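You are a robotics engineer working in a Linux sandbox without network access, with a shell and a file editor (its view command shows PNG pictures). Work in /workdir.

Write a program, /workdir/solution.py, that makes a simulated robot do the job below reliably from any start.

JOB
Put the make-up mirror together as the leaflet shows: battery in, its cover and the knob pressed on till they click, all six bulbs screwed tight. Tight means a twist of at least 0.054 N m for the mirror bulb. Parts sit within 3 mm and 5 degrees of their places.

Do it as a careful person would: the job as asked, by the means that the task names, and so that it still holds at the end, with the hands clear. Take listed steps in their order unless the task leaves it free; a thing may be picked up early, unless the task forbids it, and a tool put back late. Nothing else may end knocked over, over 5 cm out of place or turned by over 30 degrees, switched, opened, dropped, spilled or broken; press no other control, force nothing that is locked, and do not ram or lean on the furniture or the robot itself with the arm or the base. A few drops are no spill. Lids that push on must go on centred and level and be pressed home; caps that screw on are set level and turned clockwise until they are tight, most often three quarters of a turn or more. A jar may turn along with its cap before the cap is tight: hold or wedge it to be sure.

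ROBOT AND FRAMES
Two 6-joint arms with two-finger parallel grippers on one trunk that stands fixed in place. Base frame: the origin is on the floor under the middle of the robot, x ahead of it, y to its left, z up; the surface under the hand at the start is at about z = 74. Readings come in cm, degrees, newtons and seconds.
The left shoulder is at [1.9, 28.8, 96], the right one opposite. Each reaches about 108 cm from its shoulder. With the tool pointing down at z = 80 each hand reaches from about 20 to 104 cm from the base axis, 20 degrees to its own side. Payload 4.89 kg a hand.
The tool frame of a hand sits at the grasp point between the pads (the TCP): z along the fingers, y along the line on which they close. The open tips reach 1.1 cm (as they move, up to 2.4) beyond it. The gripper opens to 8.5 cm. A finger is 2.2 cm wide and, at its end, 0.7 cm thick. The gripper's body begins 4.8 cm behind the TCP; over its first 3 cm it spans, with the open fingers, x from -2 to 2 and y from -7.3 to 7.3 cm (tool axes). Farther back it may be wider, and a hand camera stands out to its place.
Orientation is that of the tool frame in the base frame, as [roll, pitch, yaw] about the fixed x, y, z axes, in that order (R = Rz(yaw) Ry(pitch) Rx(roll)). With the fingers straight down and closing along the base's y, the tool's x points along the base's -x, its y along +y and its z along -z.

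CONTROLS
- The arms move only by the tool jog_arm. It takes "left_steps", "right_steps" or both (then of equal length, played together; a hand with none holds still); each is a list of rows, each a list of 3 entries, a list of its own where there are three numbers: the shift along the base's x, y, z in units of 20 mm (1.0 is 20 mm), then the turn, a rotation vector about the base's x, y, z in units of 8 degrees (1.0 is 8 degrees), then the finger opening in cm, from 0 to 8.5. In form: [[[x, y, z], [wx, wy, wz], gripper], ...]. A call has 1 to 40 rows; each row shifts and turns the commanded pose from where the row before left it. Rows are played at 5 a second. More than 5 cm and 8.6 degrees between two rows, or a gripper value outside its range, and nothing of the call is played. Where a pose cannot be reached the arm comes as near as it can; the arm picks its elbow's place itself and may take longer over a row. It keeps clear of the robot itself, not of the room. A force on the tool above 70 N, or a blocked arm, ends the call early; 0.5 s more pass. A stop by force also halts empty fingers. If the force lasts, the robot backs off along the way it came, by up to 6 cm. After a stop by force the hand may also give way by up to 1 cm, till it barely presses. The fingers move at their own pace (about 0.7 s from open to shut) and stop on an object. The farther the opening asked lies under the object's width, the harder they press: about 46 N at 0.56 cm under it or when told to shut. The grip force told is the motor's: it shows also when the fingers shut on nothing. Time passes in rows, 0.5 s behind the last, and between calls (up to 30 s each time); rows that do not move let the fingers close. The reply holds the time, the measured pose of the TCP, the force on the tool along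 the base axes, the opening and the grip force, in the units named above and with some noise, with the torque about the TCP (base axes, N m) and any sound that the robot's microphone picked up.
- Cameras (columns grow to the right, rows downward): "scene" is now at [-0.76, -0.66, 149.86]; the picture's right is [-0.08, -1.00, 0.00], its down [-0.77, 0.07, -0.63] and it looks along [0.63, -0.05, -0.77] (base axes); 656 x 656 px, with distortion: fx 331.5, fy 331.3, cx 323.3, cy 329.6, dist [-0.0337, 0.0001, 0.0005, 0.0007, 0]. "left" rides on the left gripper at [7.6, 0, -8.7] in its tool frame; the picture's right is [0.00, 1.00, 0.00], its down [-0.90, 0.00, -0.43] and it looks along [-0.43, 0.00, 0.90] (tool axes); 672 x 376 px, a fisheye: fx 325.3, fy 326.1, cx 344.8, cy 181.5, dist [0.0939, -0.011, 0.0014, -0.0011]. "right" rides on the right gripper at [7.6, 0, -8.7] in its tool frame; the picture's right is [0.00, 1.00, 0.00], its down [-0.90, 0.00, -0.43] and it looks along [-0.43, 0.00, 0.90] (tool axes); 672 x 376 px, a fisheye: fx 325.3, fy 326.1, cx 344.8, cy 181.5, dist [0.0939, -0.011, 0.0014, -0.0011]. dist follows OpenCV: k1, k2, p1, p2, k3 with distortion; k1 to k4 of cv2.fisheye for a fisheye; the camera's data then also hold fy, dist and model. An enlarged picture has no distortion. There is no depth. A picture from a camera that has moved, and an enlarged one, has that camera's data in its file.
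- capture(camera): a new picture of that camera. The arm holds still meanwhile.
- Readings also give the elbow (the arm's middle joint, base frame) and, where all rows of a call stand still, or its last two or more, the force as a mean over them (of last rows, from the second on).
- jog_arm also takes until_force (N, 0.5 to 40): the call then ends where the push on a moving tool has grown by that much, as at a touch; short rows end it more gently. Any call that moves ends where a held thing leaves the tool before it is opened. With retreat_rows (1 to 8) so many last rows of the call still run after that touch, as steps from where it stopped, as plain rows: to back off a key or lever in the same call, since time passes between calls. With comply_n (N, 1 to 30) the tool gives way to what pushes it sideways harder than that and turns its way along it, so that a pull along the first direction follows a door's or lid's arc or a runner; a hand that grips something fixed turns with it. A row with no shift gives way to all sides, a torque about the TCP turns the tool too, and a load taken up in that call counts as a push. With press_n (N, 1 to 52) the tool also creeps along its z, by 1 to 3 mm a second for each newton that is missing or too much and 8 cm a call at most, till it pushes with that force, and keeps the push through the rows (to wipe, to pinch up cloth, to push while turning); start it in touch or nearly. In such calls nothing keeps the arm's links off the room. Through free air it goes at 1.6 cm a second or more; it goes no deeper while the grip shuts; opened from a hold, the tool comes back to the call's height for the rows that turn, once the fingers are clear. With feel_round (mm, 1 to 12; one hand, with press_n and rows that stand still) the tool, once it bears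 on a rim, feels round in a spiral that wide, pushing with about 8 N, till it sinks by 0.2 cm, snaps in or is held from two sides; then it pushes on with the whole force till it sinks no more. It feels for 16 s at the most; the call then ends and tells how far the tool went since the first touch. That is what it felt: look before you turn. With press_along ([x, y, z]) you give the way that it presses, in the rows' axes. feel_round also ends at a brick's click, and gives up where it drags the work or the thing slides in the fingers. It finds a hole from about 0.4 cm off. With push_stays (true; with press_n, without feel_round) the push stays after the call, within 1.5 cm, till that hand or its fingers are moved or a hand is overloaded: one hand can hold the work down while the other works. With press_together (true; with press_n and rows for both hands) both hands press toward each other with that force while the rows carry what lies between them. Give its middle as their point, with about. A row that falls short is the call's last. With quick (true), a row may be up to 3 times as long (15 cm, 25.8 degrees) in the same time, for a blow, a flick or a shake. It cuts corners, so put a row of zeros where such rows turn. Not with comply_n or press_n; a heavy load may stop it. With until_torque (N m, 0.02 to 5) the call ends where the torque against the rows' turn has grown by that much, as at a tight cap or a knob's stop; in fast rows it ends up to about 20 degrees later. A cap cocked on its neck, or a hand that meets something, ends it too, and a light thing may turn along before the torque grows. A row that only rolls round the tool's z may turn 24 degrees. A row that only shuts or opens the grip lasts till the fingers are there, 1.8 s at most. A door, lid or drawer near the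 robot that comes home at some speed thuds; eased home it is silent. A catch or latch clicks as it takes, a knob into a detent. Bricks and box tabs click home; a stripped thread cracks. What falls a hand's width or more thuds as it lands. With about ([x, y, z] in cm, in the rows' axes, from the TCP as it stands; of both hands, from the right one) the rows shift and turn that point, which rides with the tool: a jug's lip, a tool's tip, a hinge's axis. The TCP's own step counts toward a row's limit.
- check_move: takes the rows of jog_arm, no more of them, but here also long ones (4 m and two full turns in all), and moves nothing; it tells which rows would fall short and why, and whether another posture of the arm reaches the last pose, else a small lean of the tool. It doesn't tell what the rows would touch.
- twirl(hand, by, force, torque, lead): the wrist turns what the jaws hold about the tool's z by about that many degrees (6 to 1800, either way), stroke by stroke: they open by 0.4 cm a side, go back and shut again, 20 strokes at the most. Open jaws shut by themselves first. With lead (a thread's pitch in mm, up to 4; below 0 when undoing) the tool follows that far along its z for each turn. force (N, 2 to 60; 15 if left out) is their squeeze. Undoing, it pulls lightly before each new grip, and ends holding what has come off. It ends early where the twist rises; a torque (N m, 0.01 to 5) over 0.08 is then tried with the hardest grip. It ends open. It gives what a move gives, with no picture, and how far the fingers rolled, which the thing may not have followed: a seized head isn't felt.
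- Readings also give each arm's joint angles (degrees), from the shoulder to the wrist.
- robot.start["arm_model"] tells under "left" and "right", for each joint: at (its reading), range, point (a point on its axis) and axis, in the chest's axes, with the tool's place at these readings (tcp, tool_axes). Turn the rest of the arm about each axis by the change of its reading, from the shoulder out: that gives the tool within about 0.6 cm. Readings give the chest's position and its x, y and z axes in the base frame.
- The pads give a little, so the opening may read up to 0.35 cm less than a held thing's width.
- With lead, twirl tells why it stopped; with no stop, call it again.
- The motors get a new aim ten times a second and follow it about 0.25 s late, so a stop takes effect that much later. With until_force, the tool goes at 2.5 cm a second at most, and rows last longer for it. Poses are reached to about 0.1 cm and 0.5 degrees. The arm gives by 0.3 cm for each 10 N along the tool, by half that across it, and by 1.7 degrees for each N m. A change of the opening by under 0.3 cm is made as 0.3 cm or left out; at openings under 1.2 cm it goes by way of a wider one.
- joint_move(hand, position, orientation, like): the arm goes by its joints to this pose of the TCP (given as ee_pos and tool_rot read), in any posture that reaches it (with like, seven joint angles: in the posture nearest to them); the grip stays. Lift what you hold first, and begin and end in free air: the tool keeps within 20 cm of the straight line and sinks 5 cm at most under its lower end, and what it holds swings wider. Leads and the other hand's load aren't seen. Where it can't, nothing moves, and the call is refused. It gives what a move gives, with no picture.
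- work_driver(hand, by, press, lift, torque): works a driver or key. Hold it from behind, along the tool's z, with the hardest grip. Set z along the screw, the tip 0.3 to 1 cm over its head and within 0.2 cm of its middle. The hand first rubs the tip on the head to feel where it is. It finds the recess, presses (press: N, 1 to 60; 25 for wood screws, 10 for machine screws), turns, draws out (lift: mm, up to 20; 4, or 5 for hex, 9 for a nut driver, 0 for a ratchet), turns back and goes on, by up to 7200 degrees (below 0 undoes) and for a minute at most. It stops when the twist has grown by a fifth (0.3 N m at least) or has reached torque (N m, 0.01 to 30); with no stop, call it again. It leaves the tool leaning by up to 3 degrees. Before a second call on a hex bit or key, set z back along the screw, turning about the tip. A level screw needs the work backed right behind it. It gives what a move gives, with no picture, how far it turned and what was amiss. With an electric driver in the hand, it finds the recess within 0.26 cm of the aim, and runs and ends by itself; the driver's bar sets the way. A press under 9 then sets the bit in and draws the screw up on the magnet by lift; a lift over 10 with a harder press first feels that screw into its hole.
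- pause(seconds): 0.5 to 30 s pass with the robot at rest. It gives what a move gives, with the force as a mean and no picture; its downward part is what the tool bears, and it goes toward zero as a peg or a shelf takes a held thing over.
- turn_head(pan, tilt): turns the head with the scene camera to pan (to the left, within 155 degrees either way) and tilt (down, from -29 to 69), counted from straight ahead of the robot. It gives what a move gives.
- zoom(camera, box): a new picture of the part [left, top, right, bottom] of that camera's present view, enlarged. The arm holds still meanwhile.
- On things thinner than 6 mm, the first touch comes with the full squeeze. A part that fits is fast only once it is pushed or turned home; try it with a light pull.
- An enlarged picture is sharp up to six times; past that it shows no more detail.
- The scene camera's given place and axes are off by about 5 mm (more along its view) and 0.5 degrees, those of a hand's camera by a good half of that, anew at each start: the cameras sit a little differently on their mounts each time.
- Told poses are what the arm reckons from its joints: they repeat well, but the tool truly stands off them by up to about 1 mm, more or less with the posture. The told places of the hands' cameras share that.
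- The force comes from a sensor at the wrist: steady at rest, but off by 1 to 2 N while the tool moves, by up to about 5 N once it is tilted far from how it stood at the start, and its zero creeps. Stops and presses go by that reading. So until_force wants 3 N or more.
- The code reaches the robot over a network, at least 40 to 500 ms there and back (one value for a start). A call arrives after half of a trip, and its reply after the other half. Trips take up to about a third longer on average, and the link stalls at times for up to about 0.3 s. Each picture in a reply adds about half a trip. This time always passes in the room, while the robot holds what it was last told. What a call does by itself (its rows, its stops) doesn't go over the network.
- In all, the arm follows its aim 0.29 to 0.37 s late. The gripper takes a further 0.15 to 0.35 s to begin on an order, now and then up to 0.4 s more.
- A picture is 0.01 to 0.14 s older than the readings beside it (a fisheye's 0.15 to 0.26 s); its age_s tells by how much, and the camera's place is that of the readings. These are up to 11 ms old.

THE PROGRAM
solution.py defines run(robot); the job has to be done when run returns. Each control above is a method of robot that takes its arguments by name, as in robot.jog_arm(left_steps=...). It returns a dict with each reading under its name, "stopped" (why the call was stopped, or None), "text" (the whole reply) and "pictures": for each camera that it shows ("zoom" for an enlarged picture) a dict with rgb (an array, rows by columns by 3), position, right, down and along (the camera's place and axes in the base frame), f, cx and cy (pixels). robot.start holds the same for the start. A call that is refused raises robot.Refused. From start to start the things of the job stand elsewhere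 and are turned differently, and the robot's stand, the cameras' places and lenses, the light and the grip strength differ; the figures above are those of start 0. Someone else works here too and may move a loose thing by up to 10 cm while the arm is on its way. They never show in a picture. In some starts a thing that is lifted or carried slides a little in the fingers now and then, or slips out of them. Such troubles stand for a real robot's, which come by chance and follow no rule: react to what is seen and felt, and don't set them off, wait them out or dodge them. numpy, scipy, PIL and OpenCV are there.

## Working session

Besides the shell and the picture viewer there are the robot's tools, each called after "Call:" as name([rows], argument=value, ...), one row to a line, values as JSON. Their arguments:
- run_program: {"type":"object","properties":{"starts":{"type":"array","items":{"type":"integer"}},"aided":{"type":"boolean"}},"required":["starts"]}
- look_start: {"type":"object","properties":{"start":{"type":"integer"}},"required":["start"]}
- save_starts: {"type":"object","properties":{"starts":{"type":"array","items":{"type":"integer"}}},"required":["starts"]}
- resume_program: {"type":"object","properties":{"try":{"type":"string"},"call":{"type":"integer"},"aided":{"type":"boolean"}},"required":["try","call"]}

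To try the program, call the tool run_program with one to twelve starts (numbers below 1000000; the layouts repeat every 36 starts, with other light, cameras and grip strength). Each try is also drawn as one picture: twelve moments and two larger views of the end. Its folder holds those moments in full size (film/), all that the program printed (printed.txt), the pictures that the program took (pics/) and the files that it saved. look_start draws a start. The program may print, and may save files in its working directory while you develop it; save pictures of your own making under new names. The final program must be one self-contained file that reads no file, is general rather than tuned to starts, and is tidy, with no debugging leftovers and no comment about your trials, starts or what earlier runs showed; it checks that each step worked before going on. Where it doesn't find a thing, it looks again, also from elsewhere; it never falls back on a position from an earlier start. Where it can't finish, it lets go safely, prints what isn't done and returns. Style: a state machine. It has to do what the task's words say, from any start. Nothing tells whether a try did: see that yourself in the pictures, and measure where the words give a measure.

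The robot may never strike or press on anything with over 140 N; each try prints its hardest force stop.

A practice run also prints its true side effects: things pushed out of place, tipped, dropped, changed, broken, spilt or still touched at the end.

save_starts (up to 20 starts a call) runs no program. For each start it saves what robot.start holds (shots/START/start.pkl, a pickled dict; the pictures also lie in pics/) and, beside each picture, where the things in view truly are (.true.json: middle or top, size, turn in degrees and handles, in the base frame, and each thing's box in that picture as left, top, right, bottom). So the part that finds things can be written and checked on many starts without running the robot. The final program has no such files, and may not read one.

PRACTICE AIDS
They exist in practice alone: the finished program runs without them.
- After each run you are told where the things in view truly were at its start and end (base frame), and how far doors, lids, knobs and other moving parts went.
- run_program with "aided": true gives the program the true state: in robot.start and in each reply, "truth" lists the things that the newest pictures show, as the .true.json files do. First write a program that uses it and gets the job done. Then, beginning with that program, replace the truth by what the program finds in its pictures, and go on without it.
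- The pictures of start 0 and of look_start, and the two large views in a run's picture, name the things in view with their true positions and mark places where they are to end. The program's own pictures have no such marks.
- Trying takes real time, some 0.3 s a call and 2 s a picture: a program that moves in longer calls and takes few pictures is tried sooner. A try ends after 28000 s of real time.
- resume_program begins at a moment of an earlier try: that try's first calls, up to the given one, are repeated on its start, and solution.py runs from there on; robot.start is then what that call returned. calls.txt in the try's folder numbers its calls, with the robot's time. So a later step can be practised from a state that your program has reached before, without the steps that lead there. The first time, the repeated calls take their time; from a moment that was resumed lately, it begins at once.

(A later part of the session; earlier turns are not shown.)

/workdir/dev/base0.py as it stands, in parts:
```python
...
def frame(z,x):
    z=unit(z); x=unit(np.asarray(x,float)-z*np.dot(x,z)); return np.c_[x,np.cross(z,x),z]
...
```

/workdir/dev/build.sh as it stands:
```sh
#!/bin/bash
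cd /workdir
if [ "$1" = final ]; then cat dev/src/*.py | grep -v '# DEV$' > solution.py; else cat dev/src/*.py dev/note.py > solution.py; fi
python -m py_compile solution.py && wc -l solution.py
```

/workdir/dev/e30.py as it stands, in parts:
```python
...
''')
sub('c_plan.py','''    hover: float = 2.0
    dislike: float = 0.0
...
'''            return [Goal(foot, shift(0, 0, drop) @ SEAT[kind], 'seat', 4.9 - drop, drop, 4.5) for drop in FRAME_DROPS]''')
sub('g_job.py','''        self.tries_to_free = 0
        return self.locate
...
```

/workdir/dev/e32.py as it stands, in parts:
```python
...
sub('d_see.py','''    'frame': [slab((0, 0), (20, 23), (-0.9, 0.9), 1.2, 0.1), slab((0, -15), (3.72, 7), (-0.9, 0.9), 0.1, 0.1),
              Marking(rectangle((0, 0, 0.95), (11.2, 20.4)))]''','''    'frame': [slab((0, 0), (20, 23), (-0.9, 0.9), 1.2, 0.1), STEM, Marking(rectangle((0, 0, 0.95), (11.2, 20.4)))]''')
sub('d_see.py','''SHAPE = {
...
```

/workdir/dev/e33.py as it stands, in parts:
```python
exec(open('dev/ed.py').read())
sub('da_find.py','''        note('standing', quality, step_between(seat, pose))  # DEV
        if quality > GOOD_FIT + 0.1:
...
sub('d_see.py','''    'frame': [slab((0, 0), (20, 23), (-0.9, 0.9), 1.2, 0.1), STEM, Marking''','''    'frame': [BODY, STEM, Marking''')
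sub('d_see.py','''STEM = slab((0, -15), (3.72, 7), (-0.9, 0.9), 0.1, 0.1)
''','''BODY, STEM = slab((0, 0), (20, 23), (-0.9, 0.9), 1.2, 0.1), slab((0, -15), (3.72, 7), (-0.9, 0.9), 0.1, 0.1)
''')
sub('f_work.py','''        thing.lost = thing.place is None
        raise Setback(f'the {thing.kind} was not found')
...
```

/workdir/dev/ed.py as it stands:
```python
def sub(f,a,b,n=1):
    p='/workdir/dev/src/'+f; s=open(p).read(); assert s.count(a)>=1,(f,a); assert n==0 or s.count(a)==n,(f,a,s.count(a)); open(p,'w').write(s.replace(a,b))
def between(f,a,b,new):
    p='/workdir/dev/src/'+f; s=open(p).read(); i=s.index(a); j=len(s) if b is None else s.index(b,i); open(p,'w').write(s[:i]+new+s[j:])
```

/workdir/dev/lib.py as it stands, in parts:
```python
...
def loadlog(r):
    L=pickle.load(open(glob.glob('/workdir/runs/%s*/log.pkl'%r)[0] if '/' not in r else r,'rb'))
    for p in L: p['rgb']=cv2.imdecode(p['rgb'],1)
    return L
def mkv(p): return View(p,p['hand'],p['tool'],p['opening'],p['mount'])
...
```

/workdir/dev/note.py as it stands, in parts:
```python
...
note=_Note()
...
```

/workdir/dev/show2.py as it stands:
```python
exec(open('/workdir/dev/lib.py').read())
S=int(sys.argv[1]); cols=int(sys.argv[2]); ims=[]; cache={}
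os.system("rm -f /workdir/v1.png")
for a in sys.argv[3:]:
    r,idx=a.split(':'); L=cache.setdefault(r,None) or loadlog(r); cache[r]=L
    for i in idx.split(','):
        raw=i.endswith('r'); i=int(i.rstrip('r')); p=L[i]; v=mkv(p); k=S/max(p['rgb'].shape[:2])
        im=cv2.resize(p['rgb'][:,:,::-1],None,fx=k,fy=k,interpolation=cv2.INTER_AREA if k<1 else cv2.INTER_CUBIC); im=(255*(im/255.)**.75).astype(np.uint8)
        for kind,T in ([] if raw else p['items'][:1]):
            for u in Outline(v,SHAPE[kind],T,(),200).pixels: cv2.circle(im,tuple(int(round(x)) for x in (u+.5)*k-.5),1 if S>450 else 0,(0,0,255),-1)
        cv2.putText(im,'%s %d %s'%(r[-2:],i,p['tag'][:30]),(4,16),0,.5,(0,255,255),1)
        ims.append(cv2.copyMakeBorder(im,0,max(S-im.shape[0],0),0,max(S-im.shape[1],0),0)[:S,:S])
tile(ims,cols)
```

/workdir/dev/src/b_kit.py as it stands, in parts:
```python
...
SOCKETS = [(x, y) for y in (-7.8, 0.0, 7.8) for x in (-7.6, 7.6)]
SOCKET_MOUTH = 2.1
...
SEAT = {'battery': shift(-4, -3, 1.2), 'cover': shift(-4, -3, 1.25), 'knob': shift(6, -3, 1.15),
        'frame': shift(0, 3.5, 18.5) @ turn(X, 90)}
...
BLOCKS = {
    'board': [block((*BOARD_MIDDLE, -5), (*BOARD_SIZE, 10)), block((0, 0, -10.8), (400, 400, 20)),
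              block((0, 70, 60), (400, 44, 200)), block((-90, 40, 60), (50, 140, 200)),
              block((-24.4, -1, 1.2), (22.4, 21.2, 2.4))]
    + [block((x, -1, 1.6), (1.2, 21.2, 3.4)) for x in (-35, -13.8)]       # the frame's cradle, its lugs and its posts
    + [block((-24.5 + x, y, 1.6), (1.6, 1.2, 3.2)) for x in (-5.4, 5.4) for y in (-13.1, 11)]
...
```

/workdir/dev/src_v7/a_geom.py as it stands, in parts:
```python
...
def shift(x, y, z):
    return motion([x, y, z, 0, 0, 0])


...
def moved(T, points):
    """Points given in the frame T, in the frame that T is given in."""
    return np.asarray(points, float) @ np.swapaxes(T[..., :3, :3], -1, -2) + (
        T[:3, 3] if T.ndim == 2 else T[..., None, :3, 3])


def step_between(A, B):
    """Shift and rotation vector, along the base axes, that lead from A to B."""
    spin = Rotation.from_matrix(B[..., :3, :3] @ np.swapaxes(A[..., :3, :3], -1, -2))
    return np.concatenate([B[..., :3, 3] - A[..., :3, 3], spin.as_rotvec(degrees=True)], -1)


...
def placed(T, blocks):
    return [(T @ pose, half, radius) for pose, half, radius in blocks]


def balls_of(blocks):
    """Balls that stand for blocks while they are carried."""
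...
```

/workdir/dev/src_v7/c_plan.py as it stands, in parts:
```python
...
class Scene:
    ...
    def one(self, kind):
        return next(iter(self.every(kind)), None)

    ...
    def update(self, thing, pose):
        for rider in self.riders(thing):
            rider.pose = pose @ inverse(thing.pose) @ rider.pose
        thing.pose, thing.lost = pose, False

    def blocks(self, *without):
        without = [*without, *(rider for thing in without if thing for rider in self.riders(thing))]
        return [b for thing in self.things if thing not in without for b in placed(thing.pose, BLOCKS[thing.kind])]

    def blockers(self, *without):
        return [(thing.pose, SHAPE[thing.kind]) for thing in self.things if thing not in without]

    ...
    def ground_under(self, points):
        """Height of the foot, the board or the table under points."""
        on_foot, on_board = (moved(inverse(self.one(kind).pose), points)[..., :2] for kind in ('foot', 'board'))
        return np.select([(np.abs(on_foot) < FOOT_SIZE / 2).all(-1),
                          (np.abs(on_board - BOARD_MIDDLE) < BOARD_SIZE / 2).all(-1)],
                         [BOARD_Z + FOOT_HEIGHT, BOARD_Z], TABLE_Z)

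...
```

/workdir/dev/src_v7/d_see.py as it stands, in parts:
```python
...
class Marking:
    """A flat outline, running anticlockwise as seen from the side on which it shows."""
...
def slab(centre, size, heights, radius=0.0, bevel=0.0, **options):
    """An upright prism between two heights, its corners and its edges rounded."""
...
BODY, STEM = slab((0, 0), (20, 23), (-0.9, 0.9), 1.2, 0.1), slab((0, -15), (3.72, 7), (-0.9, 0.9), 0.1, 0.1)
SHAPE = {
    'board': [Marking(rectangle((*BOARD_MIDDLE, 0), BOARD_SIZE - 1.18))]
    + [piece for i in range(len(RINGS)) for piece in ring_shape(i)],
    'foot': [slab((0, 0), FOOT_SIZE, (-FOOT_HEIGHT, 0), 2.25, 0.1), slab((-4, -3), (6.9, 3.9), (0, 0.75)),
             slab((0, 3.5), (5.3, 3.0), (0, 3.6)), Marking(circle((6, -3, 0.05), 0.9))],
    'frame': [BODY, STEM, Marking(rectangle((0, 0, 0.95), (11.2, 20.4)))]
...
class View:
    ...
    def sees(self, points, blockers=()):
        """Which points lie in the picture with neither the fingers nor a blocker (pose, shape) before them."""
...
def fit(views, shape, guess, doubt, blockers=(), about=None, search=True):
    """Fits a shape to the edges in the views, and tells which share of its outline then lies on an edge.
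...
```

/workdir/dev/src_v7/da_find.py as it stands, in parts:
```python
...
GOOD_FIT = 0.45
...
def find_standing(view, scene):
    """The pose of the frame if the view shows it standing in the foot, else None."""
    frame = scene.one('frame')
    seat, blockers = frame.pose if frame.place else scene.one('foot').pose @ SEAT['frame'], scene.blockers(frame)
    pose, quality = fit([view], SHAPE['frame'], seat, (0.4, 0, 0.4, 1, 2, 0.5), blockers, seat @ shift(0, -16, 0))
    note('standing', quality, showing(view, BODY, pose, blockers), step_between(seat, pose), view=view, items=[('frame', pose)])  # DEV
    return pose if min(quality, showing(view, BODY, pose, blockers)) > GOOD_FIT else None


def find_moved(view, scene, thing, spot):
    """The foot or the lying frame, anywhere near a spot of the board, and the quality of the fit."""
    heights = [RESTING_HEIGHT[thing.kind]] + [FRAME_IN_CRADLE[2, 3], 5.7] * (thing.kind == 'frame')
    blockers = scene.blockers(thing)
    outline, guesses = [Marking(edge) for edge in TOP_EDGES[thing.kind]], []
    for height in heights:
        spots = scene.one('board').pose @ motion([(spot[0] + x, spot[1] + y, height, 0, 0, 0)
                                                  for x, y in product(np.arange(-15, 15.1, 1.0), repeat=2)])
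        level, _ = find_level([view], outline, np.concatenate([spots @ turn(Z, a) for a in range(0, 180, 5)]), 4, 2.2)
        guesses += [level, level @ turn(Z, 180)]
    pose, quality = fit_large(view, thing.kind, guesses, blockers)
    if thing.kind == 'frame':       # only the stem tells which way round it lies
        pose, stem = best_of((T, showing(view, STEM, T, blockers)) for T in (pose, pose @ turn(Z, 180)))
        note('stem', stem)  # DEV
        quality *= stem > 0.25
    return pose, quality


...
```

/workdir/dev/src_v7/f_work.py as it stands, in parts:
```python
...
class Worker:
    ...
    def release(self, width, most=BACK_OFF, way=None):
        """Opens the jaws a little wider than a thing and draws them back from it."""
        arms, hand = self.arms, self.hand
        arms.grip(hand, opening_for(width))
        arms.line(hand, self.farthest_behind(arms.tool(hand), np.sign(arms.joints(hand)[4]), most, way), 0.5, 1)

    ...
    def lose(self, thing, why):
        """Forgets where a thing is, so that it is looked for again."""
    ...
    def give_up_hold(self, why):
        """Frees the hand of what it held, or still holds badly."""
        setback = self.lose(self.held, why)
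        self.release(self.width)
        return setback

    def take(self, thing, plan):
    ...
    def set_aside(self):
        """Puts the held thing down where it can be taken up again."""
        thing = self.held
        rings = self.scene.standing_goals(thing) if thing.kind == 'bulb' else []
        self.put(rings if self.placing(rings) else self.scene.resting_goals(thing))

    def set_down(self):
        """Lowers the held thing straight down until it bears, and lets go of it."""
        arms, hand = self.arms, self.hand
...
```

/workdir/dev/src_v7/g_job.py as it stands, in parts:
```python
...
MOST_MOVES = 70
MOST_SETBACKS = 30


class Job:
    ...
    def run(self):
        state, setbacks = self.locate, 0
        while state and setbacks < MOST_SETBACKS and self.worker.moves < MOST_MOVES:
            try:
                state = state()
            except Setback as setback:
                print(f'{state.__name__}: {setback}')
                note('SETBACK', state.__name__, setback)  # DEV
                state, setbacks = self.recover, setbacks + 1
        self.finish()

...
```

```bash
cd /workdir && grep " standing " runs/03[0-3]_*/notes.txt | grep -v "tilt 90/9\|tilt 90/89\|tilt 89/" | cut -c1-170 | sort -k4,4n | tail -8; python dev/show2.py 600 3 033_start21:79 033_start21:81 033_start21:87
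```

```text
runs/033_start24/notes.txt:1301 c546 standing 0.18 0.19 [-0.55 -0.02 -0.00 0.01 0.62 1.14] |fra err [8.21 -26.60 12.31] tilt 2/89 #220
runs/033_start24/notes.txt:1634 c675 standing 0.18 0.16 [-0.55 0.02 -0.00 0.00 0.83 1.24] |fra err [8.22 -26.56 12.31] tilt 2/89 #305
runs/033_start24/notes.txt:1716 c708 standing 0.18 0.19 [-0.53 0.58 -0.00 -0.31 0.91 1.59] |fra err [8.25 -26.09 12.31] tilt 2/89 #327
runs/033_start24/notes.txt:963 c417 standing 0.18 0.17 [-0.43 0.23 -0.00 -0.04 0.88 1.88] |fra err [8.31 -26.36 12.31] tilt 2/89 #135
runs/033_start24/notes.txt:1551 c643 standing 0.19 0.20 [-0.57 0.09 -0.00 -0.15 0.72 1.19] |fra err [8.17 -26.51 12.31] tilt 2/89 #284
runs/033_start24/notes.txt:878 c381 standing 0.20 0.24 [-0.85 0.52 -0.00 0.03 -0.47 -0.96] |fra err [7.98 -26.04 12.29] tilt 2/90 #110
runs/033_start31/notes.txt:656 c309 standing 0.31 0.38 [-0.24 0.13 -0.00 -0.28 -0.32 -1.02] |fra err [-10.76 -23.75 12.10] tilt 2/90 #66
runs/033_start31/notes.txt:618 c291 standing 0.32 0.30 [-0.37 0.26 -0.00 -0.22 -0.27 -3.09] |fra err [-11.63 -23.00 12.10] tilt 2/90 #61
```

View /workdir/v1.png

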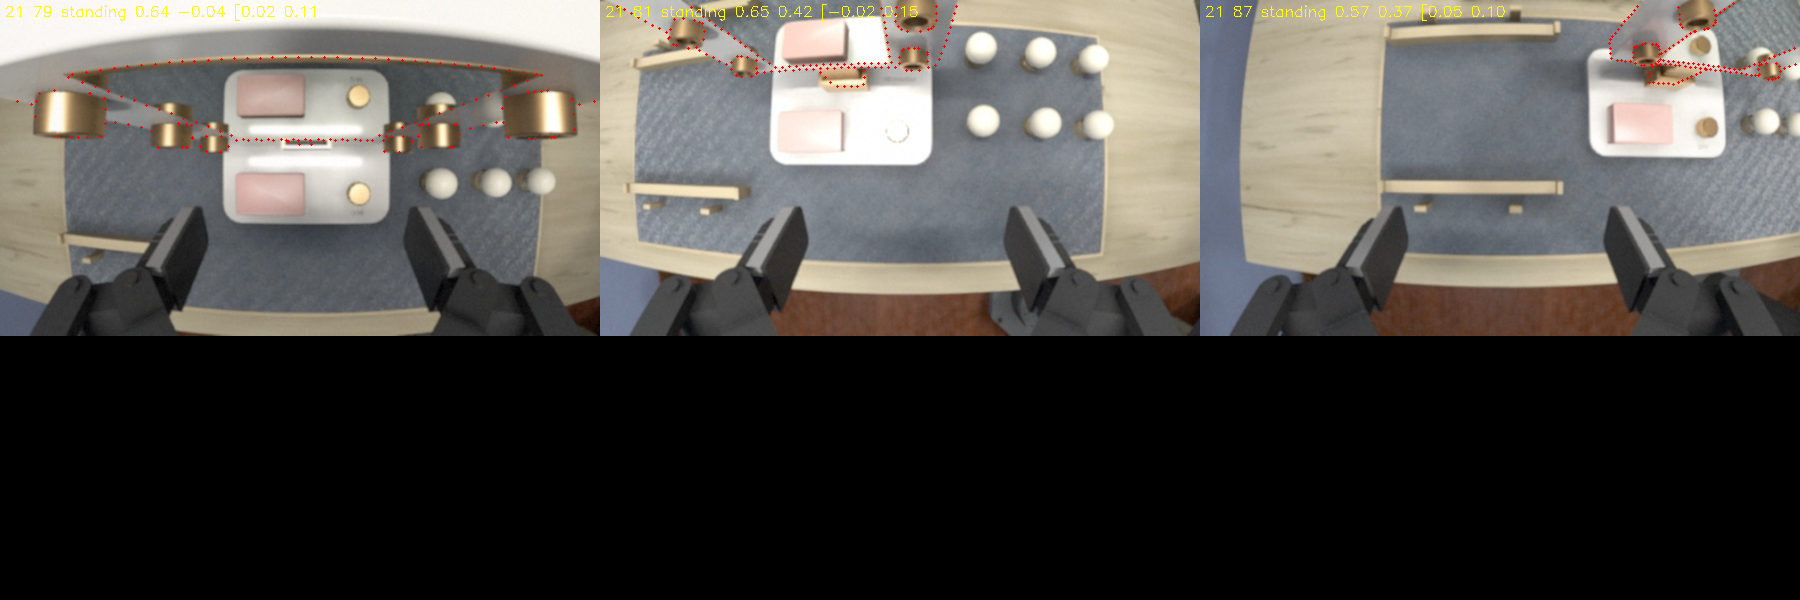

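```bash
cd /workdir && cat > /tmp/e2.py <<'EOF'
exec(open('dev/ed.py').read())
between('da_find.py', "    seat, blockers = frame.pose if frame.place", "\n\ndef find_moved", '''    seat, blockers = frame.pose if frame.place else scene.one('foot').pose @ SEAT['frame'], scene.blockers(frame)
    pose, quality = fit([view], SHAPE['frame'], seat, (0.4, 0, 0.4, 1, 2, 0.5), blockers, seat @ shift(0, -16, 0))
    in_view = view.sees(moved(pose, [(x, y, SOCKET_MOUTH) for x, y in SOCKETS])).sum()
    note('standing', quality, in_view, step_between(seat, pose), view=view, items=[('frame', pose)])  # DEV
    return pose if quality > GOOD_FIT and in_view >= 2 else None    # the foot's post alone looks like the stem
''')
sub('f_work.py', '''        setback = self.lose(self.held, why)
        self.release(self.width)
        return setback
''', '''        thing = self.held
        setback = self.lose(thing, why)
        self.release(self.width)
        self.scene.let_fall(thing)
        return setback
''')
sub('c_plan.py', '''    def blocks(self, *without):
''', '''    def let_fall(self, thing):
        """Takes it that a thing has dropped straight down and has to be looked for."""
        balls = balls_of(placed(thing.pose, BLOCKS[thing.kind]))
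        height = (balls[:, 2] - balls[:, 3] - self.ground_under(balls[:, :3])).min()
        self.update(thing, shift(0, 0, -max(height, 0)) @ thing.pose)
        thing.lost = True

    def blocks(self, *without):
''')
EOF
python /tmp/e2.py; grep -n "BODY\|STEM\b" dev/src/*.py; sed -n '/^class View/,/^class Outline/p' dev/src/d_see.py
cat > /tmp/t3.py <<'EOF'
exec(open('/workdir/dev/lib.py').read())
import re
for r in sorted(glob.glob('/workdir/runs/03[1-3]_*')):
    try: L=loadlog(r+'/log.pkl')
    except Exception as e: continue
    out=[]
    for i,p in enumerate(L):
        if p['tag'].startswith('standing'):
            v=mkv(p); pose=p['items'][0][1]; n=v.sees(moved(pose,[(x,y,SOCKET_MOUTH) for x,y in SOCKETS])).sum()
            q=float(p['tag'].split()[1]); true='tilt 90/' in p['tag'] or 'tilt 89/' in p['tag']
            if true or q>0.3: out.append((true,q,int(n)))
    print(r[-11:],sorted(set(out))[:14])
EOF
python /tmp/t3.py
```

```text
dev/src/d_see.py:92:BODY, STEM = slab((0, 0), (20, 23), (-0.9, 0.9), 1.2, 0.1), slab((0, -15), (3.72, 7), (-0.9, 0.9), 0.1, 0.1)
dev/src/d_see.py:98:    'frame': [BODY, STEM, Marking(rectangle((0, 0, 0.95), (11.2, 20.4)))]
dev/src/da_find.py:79:        pose, stem = best_of((T, showing(view, STEM, T, blockers)) for T in (pose, pose @ turn(Z, 180)))
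class View:
    """A picture of a hand camera with all that is needed to measure in it."""

    def __init__(self, picture, hand, tool, opening, mount_error):
        self.picture, self.hand, self.tool = picture, hand, tool
        self.rgb = picture['rgb'].astype(np.float32)
        self.told = np.eye(4)
        self.told[:3] = np.c_[picture['right'], picture['down'], picture['along'], picture['position']]
        self.fingers = [(tool, finger_shape(opening))]
        self.focal = float(picture['f'])
        self.channels = self.rgb @ CHANNELS.T
        self.fields = {}
        self.correct(mount_error)

    def correct(self, mount_error):
        self.camera = self.tool @ mount_error @ inverse(self.tool) @ self.told
        self.eye = self.camera[:3, 3]

    def project(self, points):
        return through_lens(self.picture, (np.asarray(points, float) - self.eye) @ self.camera[:3, :3])

    def holds(self, pixels, margin=3):
        return ((pixels > margin) & (pixels < np.array(self.rgb.shape[1::-1]) - 1 - margin)).all(-1)

    def sees(self, points, blockers=()):
        """Which points lie in the picture with neither the fingers nor a blocker (pose, shape) before them."""
        seen = self.holds(self.project(points))
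        for pose, shape in [*self.fingers, *blockers]:
            local, eye = moved(inverse(pose), points), moved(inverse(pose), self.eye)
            for piece in shape:
                seen[seen] = ~piece.hides(local[seen], eye)
        return seen

    def pixels_per_cm(self, point):
        return self.focal / np.linalg.norm(point - self.eye, axis=-1)

    def field(self, blur):
        """Edge directions as vectors of doubled angle, about one long on a clean edge and short on texture."""
        blur = round(max(blur, 0.7) * 2) / 2
        if blur not in self.fields:
            smooth = cv2.GaussianBlur(self.channels, (0, 0), max(0.5 * blur, 0.8))
            dx, dy = (cv2.Sobel(smooth, cv2.CV_32F, *order, scale=1 / 8) for order in ((1, 0), (0, 1)))
            tensor = np.dstack([(dx * dx - dy * dy).sum(2), 2 * (dx * dy).sum(2), (dx * dx + dy * dy).sum(2)])
            tensor = cv2.GaussianBlur(tensor, (0, 0), 0.6 * blur)
            faint = 0.07 * (smooth[..., 0] + 25) / max(blur, 1.5)
            self.fields[blur] = tensor[..., :2] / (tensor[..., 2] + faint ** 2)[..., None]
        return self.fields[blur]


def sample(image, pixels):
    """Values of an image at pixel positions given as a two-dimensional array."""
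    pixels = np.clip(pixels, -100, 3000).astype(np.float32)
    return cv2.remap(image, pixels[..., 0], pixels[..., 1], cv2.INTER_LINEAR, borderMode=cv2.BORDER_CONSTANT)


def along_edges(view, pixels, normals, blur):
    """How well the picture's edges at these pixels run across the given normals, from -1 to 1."""
    found, (nx, ny) = sample(view.field(blur), pixels), np.moveaxis(normals, -1, 0)
    return found[..., 0] * (nx * nx - ny * ny) + found[..., 1] * 2 * nx * ny


class Outline:
033_start21 [(True, 0.0, 0), (True, 0.56, 3), (True, 0.57, 3), (True, 0.58, 3), (True, 0.62, 3), (True, 0.63, 3), (True, 0.63, 6), (True, 0.64, 4), (True, 0.64, 6), (True, 0.65, 4), (True, 0.65, 6), (True, 0.66, 4)]
033_start22 []
033_start23 []
033_start24 []
033_start27 [(True, 0.66, 4), (True, 0.66, 6), (True, 0.67, 4), (True, 0.67, 6), (True, 0.68, 4)]
033_start28 []
033_start29 []
033_start31 [(False, 0.31, 1), (False, 0.32, 1), (True, 0.69, 4), (True, 0.7, 6), (True, 0.71, 6)]
033_start38 []
033_start46 [(True, 0.0, 0), (True, 0.62, 3), (True, 0.65, 3), (True, 0.65, 4), (True, 0.68, 4), (True, 0.69, 4), (True, 0.69, 6), (True, 0.7, 6)]
```

```bash
cd /workdir && cat > /tmp/e3.py <<'EOF'
exec(open('dev/ed.py').read())
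sub('d_see.py', "BODY, STEM = slab((0, 0), (20, 23), (-0.9, 0.9), 1.2, 0.1), slab((0, -15), (3.72, 7), (-0.9, 0.9), 0.1, 0.1)", "STEM = slab((0, -15), (3.72, 7), (-0.9, 0.9), 0.1, 0.1)")
sub('d_see.py', "'frame': [BODY, STEM, Marking(", "'frame': [slab((0, 0), (20, 23), (-0.9, 0.9), 1.2, 0.1), STEM, Marking(")
EOF
python /tmp/e3.py; sed -n 85,112p dev/src/d_see.py; dev/build.sh && cat dev/x8.py >> solution.py
```

```text
def socket_shape(index):
    return [lathed(SOCKETS[index], [(1.16, 0.9), (1.16, SOCKET_MOUTH - 0.08), (1.08, SOCKET_MOUTH)])]


# The edge of the opening in a part's underside.
HOLLOW = {'cover': Marking(rectangle((0, 0, -1.25), (7.17, 4.12))[::-1]),
          'knob': Marking(circle((0, 0, -0.85), 0.48)[::-1])}
STEM = slab((0, -15), (3.72, 7), (-0.9, 0.9), 0.1, 0.1)
SHAPE = {
    'board': [Marking(rectangle((*BOARD_MIDDLE, 0), BOARD_SIZE - 1.18))]
    + [piece for i in range(len(RINGS)) for piece in ring_shape(i)],
    'foot': [slab((0, 0), FOOT_SIZE, (-FOOT_HEIGHT, 0), 2.25, 0.1), slab((-4, -3), (6.9, 3.9), (0, 0.75)),
             slab((0, 3.5), (5.3, 3.0), (0, 3.6)), Marking(circle((6, -3, 0.05), 0.9))],
    'frame': [slab((0, 0), (20, 23), (-0.9, 0.9), 1.2, 0.1), STEM, Marking(rectangle((0, 0, 0.95), (11.2, 20.4)))]
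    + [piece for i in range(len(SOCKETS)) for piece in socket_shape(i)],
    'leaflet': [Solid(moved(LEAFLET_FACE, np.vstack([rectangle((0, 14.85, z), (42.3, 29.7)) for z in (0, -0.1)])))],
    'battery': [slab((0, 0), SIZE['battery'][:2], (-1.0, 1.0), 0.22, 0.22),
                Marking(rectangle((0, 0, 0.94), np.subtract(SIZE['battery'][:2], 0.12), 0.16))],
    'cover': [slab((0, 0), SIZE['cover'][:2], (-1.25, 1.25), 0.38, 0.2),
              Marking(rectangle((0, 0, 1.195), np.subtract(SIZE['cover'][:2], 0.11), 0.32)), HOLLOW['cover']],
    'knob': [lathed((0, 0), [(1.32, -0.85), (1.32, 0.58), (1.17, 0.85)]), Marking(circle((0, 0, 0.85), 1.17)),
             HOLLOW['knob']],
    'bulb': [lathed((0, 0), [(0.95, -1.65), (1.51, -1.1), (1.7, -0.55), (1.73, 0), (1.69, 0.65), (1.54, 1.1),
                             (1.35, 1.45), (0.95, 1.8), (0.3, 2.05)]),
             lathed((0, 0), [(0.95, -BULB_COLLAR), (0.95, -1.4)]),
             lathed((0, 0), [(0.41, -BULB_TIP), (0.65, 0.24 - BULB_TIP), (0.65, -BULB_COLLAR)])],
}

2412 solution.py
```

Call:
run_program(starts=[22,28,23,29,38,21], aided=true)

```text
start 22: the program ran to its end; ended at 1235 s after 513 calls; force stops 0; side effects: vanity bulb5 on the floor; picture: runs/034_start22/film.png
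truly, at the start (base frame, cm): mirror battery middle [38.3, 39.1, 75.8], turned 88.0 degrees; mirror frame middle [45.0, 82.5, 78.7], turned -90.0 degrees; battery cover middle [60.7, 31.6, 76.0], turned 92.0 degrees; dimmer knob middle [31.5, 52.4, 75.6], turned -47.0 degrees; mirror bulb middle [39.0, 63.9, 76.5], turned 96.0 degrees; mirror bulb middle [54.9, 11.3, 75.7], turned -114.0 degrees; mirror bulb middle [48.0, 31.3, 76.5], turned 21.0 degrees; mirror bulb middle [64.5, 50.6, 75.7], turned 0.0 degrees; mirror bulb middle [45.4, 20.6, 75.7], turned -3.0 degrees; mirror bulb middle [53.5, 31.8, 76.5], turned 119.0 degrees
truly, at the end (base frame, cm): mirror frame middle [52.0, 56.9, 91.4], turned -114.0 degrees; battery cover middle [48.3, 62.9, 77.7], turned 66.0 degrees; dimmer knob middle [44.2, 53.8, 77.5], turned -82.0 degrees; mirror bulb middle [56.0, 42.5, 77.8], turned 12.0 degrees; mirror bulb middle [56.0, 27.5, 77.8], turned 56.0 degrees; mirror bulb middle [46.1, 51.2, 87.1], turned 66.0 degrees; mirror bulb middle [56.0, 35.1, 77.8], turned -140.0 degrees; mirror bulb middle [65.0, -22.8, 1.7], turned -110.0 degrees; mirror bulb middle [47.5, 42.5, 77.8], turned -79.0 degrees
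DROP bulb from z 84.6
stand_bulbs: the right hand was stopped on its way: forced slip
recover: the bulb is no longer held
stand_bulbs: the bulb lies differently from what was planned for
stand_bulbs: the bulb lies differently from what was planned for
DROP foot from z 85.1
place_foot: the left hand was stopped on its way: forced slip
recover: the foot is no longer held
DROP frame from z 90.8
raise_frame: the left hand was stopped on its way: forced slip
recover: the frame is no longer held
DROP frame from z 88.1
raise_frame: the left hand was stopped on its way: forced slip
recover: the frame is no longer held
raise_frame: the frame is doubted on purpose
DROP bulb2 from z 89.8
screw_bulbs: the left hand was stopped on its way: forced slip
recover: the bulb is no longer held
The mirror is put together.

start 28: the program ran to its end; ended at 1300 s after 444 calls; force stops 0; side effects: none; picture: runs/034_start28/film.png
truly, at the start (base frame, cm): mirror battery middle [27.4, 2.2, 75.8], turned -168.0 degrees; mirror frame middle [40.0, 42.5, 78.7], turned -90.0 degrees; battery cover middle [27.2, -6.8, 76.0], turned 3.0 degrees; dimmer knob middle [27.0, 9.0, 75.6], turned 163.0 degrees; mirror bulb middle [36.4, -1.8, 76.5], turned 54.0 degrees; mirror bulb middle [36.2, -19.5, 75.7], turned -31.0 degrees; mirror bulb middle [28.0, -18.0, 75.7], turned -145.0 degrees; mirror bulb middle [48.1, 3.1, 76.7], turned -173.0 degrees; mirror bulb middle [53.9, -28.1, 75.7], turned -50.0 degrees; mirror bulb middle [46.7, -7.9, 76.5], turned 173.0 degrees; mirror leaflet middle [70.8, 25.3, 87.3], turned -96.0 degrees; mirror foot middle [44.5, 18.0, 77.4], turned -90.0 degrees; mirror parts board middle [40.5, 19.0, 76.0], turned -90.0 degrees
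truly, at the end (base frame, cm): mirror frame middle [51.0, 16.0, 91.4], turned -89.0 degrees; battery cover middle [45.1, 19.9, 77.7], turned 91.0 degrees; dimmer knob middle [45.2, 9.9, 77.5], turned 177.0 degrees; mirror bulb middle [51.0, -5.0, 77.8], turned 106.0 degrees; mirror bulb middle [51.0, 2.5, 77.8], turned 167.0 degrees; mirror bulb middle [51.0, -12.5, 77.8], turned -77.0 degrees; mirror bulb middle [47.8, 23.5, 87.1], turned -89.0 degrees; mirror bulb middle [42.6, -12.5, 77.8], turned 159.0 degrees; mirror bulb middle [44.6, 4.2, 76.3], turned -94.0 degrees
DROP bulb from z 84.4
stand_bulbs: the right hand was stopped on its way: forced slip
recover: the bulb is no longer held
stand_bulbs: the bulb is not where it was
DROP foot from z 78.6
place_foot: the left hand was stopped on its way: forced slip
DROP frame from z 88.0
raise_frame: the left hand was stopped on its way: forced slip
recover: the frame is no longer held
DROP frame from z 87.4
raise_frame: the left hand was stopped on its way: forced slip
recover: the frame is no longer held
raise_frame: the frame is doubted on purpose
DROP bulb2 from z 89.2
screw_bulbs: the left hand was stopped on its way: forced slip
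recover: the bulb is no longer held
The mirror is put together.

start 23: the program ran to its end; ended at 1166 s after 486 calls; force stops 0; side effects: none; picture: runs/034_start23/film.png
truly, at the start (base frame, cm): mirror battery middle [35.5, 47.4, 75.8], turned 95.0 degrees; mirror frame middle [45.0, 82.5, 78.7], turned -90.0 degrees; battery cover middle [39.9, 27.9, 76.0], turned -10.0 degrees; mirror bulb middle [50.0, 44.5, 76.5], turned -92.0 degrees; mirror bulb middle [53.5, 25.1, 76.5], turned -104.0 degrees; mirror bulb middle [33.1, 20.8, 75.7], turned -21.0 degrees; mirror bulb middle [64.6, 33.2, 75.7], turned 41.0 degrees; mirror bulb middle [63.5, 25.2, 75.7], turned 80.0 degrees; mirror bulb middle [53.0, 31.6, 76.5], turned 144.0 degrees; mirror parts board middle [45.5, 59.0, 76.0], turned -90.0 degrees
truly, at the end (base frame, cm): mirror frame middle [52.0, 56.9, 91.4], turned -113.0 degrees; battery cover middle [48.3, 62.9, 77.7], turned 66.0 degrees; dimmer knob middle [44.2, 53.8, 77.5], turned -123.0 degrees; mirror bulb middle [47.5, 42.5, 77.8], turned -161.0 degrees; mirror bulb middle [56.0, 27.4, 77.8], turned -134.0 degrees; mirror bulb middle [33.7, 40.3, 76.5], turned -179.0 degrees; mirror bulb middle [56.0, 42.5, 77.8], turned -130.0 degrees; mirror bulb middle [52.2, 65.1, 87.1], turned -113.0 degrees; mirror bulb middle [56.0, 35.1, 77.8], turned -17.0 degrees
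DROP bulb from z 85.5
stand_bulbs: the left hand was stopped on its way: forced slip
recover: the bulb is no longer held
stand_bulbs: the bulb lies differently from what was planned for
DROP foot from z 85.0
place_foot: the left hand was stopped on its way: forced slip
recover: the foot is no longer held
DROP frame from z 89.2
raise_frame: the left hand was stopped on its way: forced slip
recover: the frame is no longer held
DROP frame from z 86.6
raise_frame: the left hand was stopped on its way: forced slip
recover: the frame is no longer held
raise_frame: the frame is doubted on purpose
DROP bulb2 from z 98.0
screw_bulbs: the left hand was stopped on its way: forced slip
recover: the bulb is no longer held
The mirror is put together.

start 29: the program ran to its end; ended at 1027 s after 415 calls; force stops 0; side effects: none; picture: runs/034_start29/film.png
truly, at the start (base frame, cm): mirror battery middle [33.8, -9.8, 75.7], turned 3.0 degrees; mirror frame middle [50.0, 42.5, 78.7], turned -90.0 degrees; battery cover middle [41.2, -19.6, 75.7], turned 19.0 degrees; dimmer knob middle [39.9, 37.2, 75.6], turned -41.0 degrees; mirror bulb middle [48.5, 3.7, 76.5], turned 85.0 degrees; mirror bulb middle [47.7, -12.3, 76.5], turned -19.0 degrees; mirror bulb middle [74.6, -18.5, 75.5], turned 167.0 degrees; mirror bulb middle [65.4, 8.2, 76.5], turned -102.0 degrees; mirror bulb middle [65.5, -6.2, 76.5], turned -110.0 degrees; mirror bulb middle [54.5, -1.6, 76.5], turned 75.0 degrees; mirror foot middle [54.5, 18.0, 77.4], turned -90.0 degrees; mirror parts board middle [50.5, 19.0, 76.0], turned -90.0 degrees; mirror leaflet middle [80.5, 19.0, 87.3], turned -90.0 degrees
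truly, at the end (base frame, cm): mirror frame middle [57.3, 17.4, 91.4], turned -89.0 degrees; battery cover middle [51.4, 21.4, 77.7], turned 90.0 degrees; dimmer knob middle [51.4, 11.4, 77.5], turned -98.0 degrees; mirror bulb middle [62.4, 6.4, 76.3], turned -103.0 degrees; mirror bulb middle [52.5, -12.5, 77.8], turned 171.0 degrees; mirror bulb middle [54.3, 9.8, 87.1], turned 91.0 degrees; mirror bulb middle [61.1, 2.5, 77.8], turned 130.0 degrees; mirror bulb middle [61.0, -12.5, 77.8], turned -84.0 degrees; mirror bulb middle [61.0, -4.9, 77.8], turned -69.0 degrees
DROP bulb from z 85.3
stand_bulbs: the right hand was stopped on its way: forced slip
recover: the bulb is no longer held
DROP foot from z 78.3
place_foot: the left hand was stopped on its way: forced slip
DROP frame from z 88.8
raise_frame: the left hand was stopped on its way: forced slip
recover: the frame is no longer held
DROP frame from z 88.4
raise_frame: the left hand was stopped on its way: forced slip
recover: the frame is no longer held
raise_frame: the frame is doubted on purpose
DROP bulb2 from z 88.8
screw_bulbs: the left hand was stopped on its way: forced slip
recover: the bulb is no longer held
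The mirror is put together.

start 38: the program ran to its end; ended at 1095 s after 420 calls; force stops 0; side effects: none; picture: runs/034_start38/film.png
truly, at the start (base frame, cm): mirror battery middle [31.9, 1.5, 75.8], turned -114.0 degrees; mirror frame middle [45.0, 37.5, 78.7], turned -90.0 degrees; battery cover middle [40.5, -13.5, 76.0], turned -105.0 degrees; dimmer knob middle [32.7, 10.8, 75.6], turned -179.0 degrees; mirror bulb middle [33.1, -10.0, 76.5], turned -108.0 degrees; mirror bulb middle [36.9, -21.5, 76.5], turned 30.0 degrees; mirror bulb middle [52.9, -12.0, 76.5], turned -7.0 degrees; mirror bulb middle [60.7, 4.2, 76.5], turned -62.0 degrees; mirror bulb middle [58.8, -12.0, 76.5], turned 113.0 degrees; mirror bulb middle [60.0, -20.5, 76.5], turned -106.0 degrees; mirror leaflet middle [75.8, 13.5, 87.3], turned -91.0 degrees; mirror foot middle [49.5, 13.0, 77.4], turned -90.0 degrees; mirror parts board middle [45.5, 14.0, 76.0], turned -90.0 degrees
truly, at the end (base frame, cm): mirror frame middle [52.6, 12.5, 91.4], turned -90.0 degrees; battery cover middle [46.8, 16.6, 77.7], turned -90.0 degrees; dimmer knob middle [46.7, 6.6, 77.5], turned -171.0 degrees; mirror bulb middle [47.6, -10.0, 77.8], turned -15.0 degrees; mirror bulb middle [42.2, -1.5, 76.5], turned -56.0 degrees; mirror bulb middle [56.0, -17.5, 77.8], turned 176.0 degrees; mirror bulb middle [56.1, -10.0, 77.8], turned 95.0 degrees; mirror bulb middle [49.5, 20.1, 102.7], turned -90.0 degrees; mirror bulb middle [56.0, -2.5, 77.8], turned -129.0 degrees
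DROP bulb from z 85.1
stand_bulbs: the right hand was stopped on its way: forced slip
recover: the bulb is no longer held
stand_bulbs: the bulb is not where it was
DROP foot from z 78.5
place_foot: the left hand was stopped on its way: forced slip
DROP frame from z 86.2
raise_frame: the left hand was stopped on its way: forced slip
recover: the frame is no longer held
DROP frame from z 86.9
raise_frame: the left hand was stopped on its way: forced slip
recover: the frame is no longer held
raise_frame: the frame is doubted on purpose
DROP bulb2 from z 89.0
screw_bulbs: the left hand was stopped on its way: forced slip
recover: the bulb is no longer held
The mirror is put together.

start 21: the program ran to its end; ended at 1051 s after 416 calls; force stops 0; side effects: none; picture: runs/034_start21/film.png
truly, at the start (base frame, cm): mirror battery middle [70.9, 9.4, 75.8], turned 155.0 degrees; mirror frame middle [100.8, 23.0, 78.7], turned -135.0 degrees; battery cover middle [57.6, -7.4, 76.0], turned -135.0 degrees; dimmer knob middle [54.0, -0.7, 75.3], turned 37.0 degrees; mirror bulb middle [74.2, -7.1, 77.8], turned -135.0 degrees; mirror bulb middle [76.1, -37.7, 75.5], turned 92.0 degrees; mirror bulb middle [60.8, -14.0, 76.5], turned -135.0 degrees; mirror bulb middle [79.9, -25.5, 75.7], turned -75.0 degrees; mirror bulb middle [54.1, -14.5, 76.5], turned 7.0 degrees; mirror bulb middle [56.5, -20.5, 75.7], turned 164.0 degrees; mirror parts board middle [84.5, 6.0, 76.0], turned -135.0 degrees; mirror foot middle [86.6, 2.5, 77.4], turned -135.0 degrees
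truly, at the end (base frame, cm): mirror frame middle [88.5, 0.4, 91.4], turned -135.0 degrees; battery cover middle [87.2, 7.4, 77.7], turned -135.0 degrees; dimmer knob middle [80.1, 0.4, 77.5], turned -40.0 degrees; mirror bulb middle [81.0, -2.8, 102.7], turned -135.0 degrees; mirror bulb middle [75.0, -18.4, 77.8], turned 126.0 degrees; mirror bulb middle [72.0, -16.1, 76.3], turned 36.0 degrees; mirror bulb middle [80.3, -13.1, 77.8], turned -88.0 degrees; mirror bulb middle [63.6, -17.7, 77.8], turned 142.0 degrees; mirror bulb middle [69.7, -23.7, 77.8], turned -89.0 degrees
DROP bulb from z 85.1
stand_bulbs: the right hand was stopped on its way: forced slip
recover: the bulb is no longer held
DROP foot from z 78.5
place_foot: the right hand was stopped on its way: forced slip
DROP frame from z 88.0
raise_frame: the left hand was stopped on its way: forced slip
recover: the frame is no longer held
DROP frame from z 88.5
raise_frame: the left hand was stopped on its way: forced slip
recover: the frame is no longer held
raise_frame: the frame is doubted on purpose
DROP bulb2 from z 86.4
screw_bulbs: the left hand was stopped on its way: forced slip
recover: the bulb is no longer held
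The mirror is put together.
```

```bash
cd /workdir && dev/build.sh final && cp solution.py dev/final_v2.py && awk 'length>120{print FILENAME": "FNR": "length}' solution.py; grep -n "note\b\|DEV\|truth\|open(\|pickle" solution.py; cat > /tmp/unused.py <<'EOF'
import ast,re,collections
s=open('/workdir/solution.py').read(); t=ast.parse(s)
words=collections.Counter(re.findall(r'[A-Za-z_]\w*',s))
for n in ast.walk(t):
    if isinstance(n,(ast.FunctionDef,ast.ClassDef)) and words[n.name]<2 and not n.name.startswith('__'): print('unused def',n.name)
for n in t.body:
    if isinstance(n,ast.Assign):
        for x in ast.walk(n.targets[0]):
            if isinstance(x,ast.Name) and words[x.id]<2: print('unused const',x.id)
for f in ast.walk(t):
    if isinstance(f,ast.FunctionDef):
        st={x.id for x in ast.walk(f) if isinstance(x,ast.Name) and isinstance(x.ctx,ast.Store)}|{a.arg for a in f.args.args}
        ld={x.id for x in ast.walk(f) if isinstance(x,ast.Name) and isinstance(x.ctx,ast.Load)}
        u=st-ld-{'_','self'}
        if u: print(f.name,u)
EOF
python /tmp/unused.py; grep -n "#" solution.py | cut -c1-170 | grep -v "^[0-9]*:# ---" | head -70; tail -8 solution.py
```

```text
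2326 solution.py
hides {'eye'}
88:# The joints' ranges, less a margin at their ends and at the stretched elbow.
90:PLANNED_BEND = 14.0     # the least that plans leave of the elbow's bend, since things may lie a little farther off
169:BALL_MARGINS = np.where(LINK_OF_BALL == 4, 2.6, 1.6)    # what the links keep clear around them
170:BALL_MARGINS[sum(LINK_BALLS[:5]) - 1] = 4.9             # the forearm's housing stands well out beyond the wrist
243:            balls[:, 3] += 0.06 * np.linalg.norm(balls[:, :3], axis=1)      # it may tilt between the pads
263:        # The arm's own links are known exactly, so a little spare room between them counts as much.
348:        # The room asked for grows from what the ends have to `most`.
356:# Board: origin on its top under the foot, x to the right, y to the back.
357:# Foot: origin in the middle of its top face.  Frame: origin in the middle of its body, z out of the glass.
358:# Bulb: origin in the middle of the globe, z away from the thread.  Other parts: origin in their middle.
367:GLOBE = 3.4     # across
368:BULB_CROWN, BULB_COLLAR, BULB_TIP = 2.05, 2.45, 3.65     # how far each is from the middle of the globe
373:FRAME_ON_CRADLE = shift(-19.2, -3.5, 4.1)       # nearer to the foot, lying on the cradle's posts
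378:LEANS = (0, 7, 14, 21)  # how far off its axis a standing bulb may be taken
379:LOOK_BACK = 5.5         # how far behind a grasp the hand stops to look
385:    + [block((x, -1, 1.6), (1.2, 21.2, 3.4)) for x in (-35, -13.8)]       # the frame's cradle, its lugs and its posts
400:# Ways of turning a part that leave it the same.
411:    place: object = None    # None while loose, else 'seat', ('ring', index) or ('socket', index)
412:    fast: bool = False      # clicked home or screwed tight
413:    lost: bool = False      # no longer where its pose says
428:    tool: np.ndarray        # the tool's pose in the part's frame
431:    look: np.ndarray = None     # the tool's pose for a last look at the part
540:JAW_PLAY = 1.1          # how much wider than a part the jaws open
542:BACK_OFF = 3.5          # how far the open jaws draw back from a part
543:SLACK = 0.2             # how much of the planned room may be lost to what the close look shows
544:FRAME_DROPS = (0.3, 0.9, 1.5)   # heights over its seat at which the frame may be let go
546:TWIRL_ROOM = 120.0      # the least turn that the wrist needs to twirl
549:FOOT_ASIDE = [(3, -3), (0, -4.2), (4.2, 0), (-3, -3)]     # away from a bulb that lies behind it
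572:    park: np.ndarray    # joint angles of the other arm
574:    sign: float         # the way that the wrist is bent
584:    start: float        # the bulb's clockwise angle in its socket when the turn begins
634:        self.snags = []     # points at which the fingers met something on their way to a part
693:    # -- goals
724:        if thing.kind == 'bulb':        # it lies level, or tilted with its thread on the ground
744:    # -- plans
849:CAMERA = pose_of((7.6, 0, -8.7), CAMERA_AXIS, Y)     # the hand camera in the tool frame
932:# The edge of the opening in a part's underside.
1267:    return pose if quality > GOOD_FIT and in_view >= 2 else None    # the foot's post alone looks like the stem
1281:    if thing.kind == 'frame':       # only the stem tells which way round it lies
1329:    sunk = (ground > BOARD_Z) * (kind in SEAT) * RESTING_HEIGHT[kind]       # in its seat only its top shows
1377:    needed = GOOD_FIT + 0.15 * (scene.ground_under(pose[:3, 3]) > BOARD_Z)      # the foot has edges of its own
1393:    # The globe alone makes a fair fit, whichever way the thread points.
1412:    elif pose[2, 3] < level[2, 3] - 0.25:       # it cannot lie below the ground
1518:        # The first and the last rows are shorter, to start and stop softly.
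1551:# How far above its place a part may come to rest and still count as being in it.
1554:TIGHT = 0.075           # N m; the job asks for 0.054
1556:THREAD_START = 0.35     # how deep a bulb's tip goes into a socket before it has to be turned
1557:FIRST_TURN = (75, 240)  # the least and the most that a bulb is turned before it is let go
1558:PULL = 1.5              # N that a bulb has to bear before it is let go
1566:        self.hand = HANDS[0]        # the hand at work,
1567:        self.held = None            # the thing in it,
1568:        self.hold = None            # that thing's pose in the tool frame
1569:        self.width = None           # and the width by which it is held
1570:        self.last_seen = None       # where a lost part was last seen
1572:        self.moves = 0              # how often a thing was taken
1575:    # -- moving
1647:    # -- looking
1759:        self.find_again(self.scene.one('foot'))     # the whole mirror may have been moved
1808:        if goal.place is None or held.kind == 'frame':      # the frame hides the foot
1819:    # -- taking and putting
1879:        if thing.kind == 'bulb':        # from higher up the camera sees past the bulbs that stand about
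1938:            # The frame may sink onto the fingers; they draw out level, so that it does not ride along on them.
1957:        if not small:       # the foot may have slid with the frame
1991:    # -- screwing
2054:        # The frame gives way to the push, the more so the higher up it is pushed.
2080:            return True     # in doubt it is safer to let go than to drag the mirror along
2112:        self.look_at_socket(index)      # the frame has some play in the foot
2134:        self.views = []         # pictures from above, until the leaflet has been measured in them
2147:    # -- states
2223:        if frame and frame.place == 'seat':     # make sure that it still stands
        handy = {bulb: [ring for ring in scene.free_rings(bulb) if lifting(bulb, ring)] for bulb in spare}
        if not self.move_one_of(spare, lambda bulb: scene.ring_goals(handy[bulb])):
            raise self.worker.lose(spare[0], 'cannot be reached')
        return False


def run(robot):
    Job(robot).run()
```

```bash
cd /workdir && cat > /tmp/e4.py <<'EOF'
exec(open('dev/ed.py').read())
sub('g_job.py', "MOST_SETBACKS = 30\n", "MOST_SETBACKS = 30\nTROUBLES = (Setback, ValueError)    # the latter comes from a fit or a plan that has nothing to work on\n")
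sub('g_job.py', "except Setback as setback:", "except TROUBLES as setback:", 2)
EOF
python /tmp/e4.py && dev/build.sh final && cp solution.py dev/final_v2.py && md5sum solution.py && ls runs | sed 's/.*start//' | sort -n | uniq | tr '\n' ' '; ls shots | sort -n | tr '\n' ' '
```

```text
2327 solution.py
32c7b3e21be241cdad5ebd415a04de30  solution.py
0 1 2 3 4 5 6 7 8 9 10 11 12 13 14 15 16 17 18 19 20 21 22 23 24 25 26 27 28 29 30 31 36 37 38 39 40 41 42 43 44 45 46 47 48 49 51 52 53 54 55 72 73 74 75 76 77 78 79 80 81 82 83 85 87 89 91 121 0 1 2 3 4 5 6 7 8 9 10 11 12 13 14 15 16 17 18 19 
```

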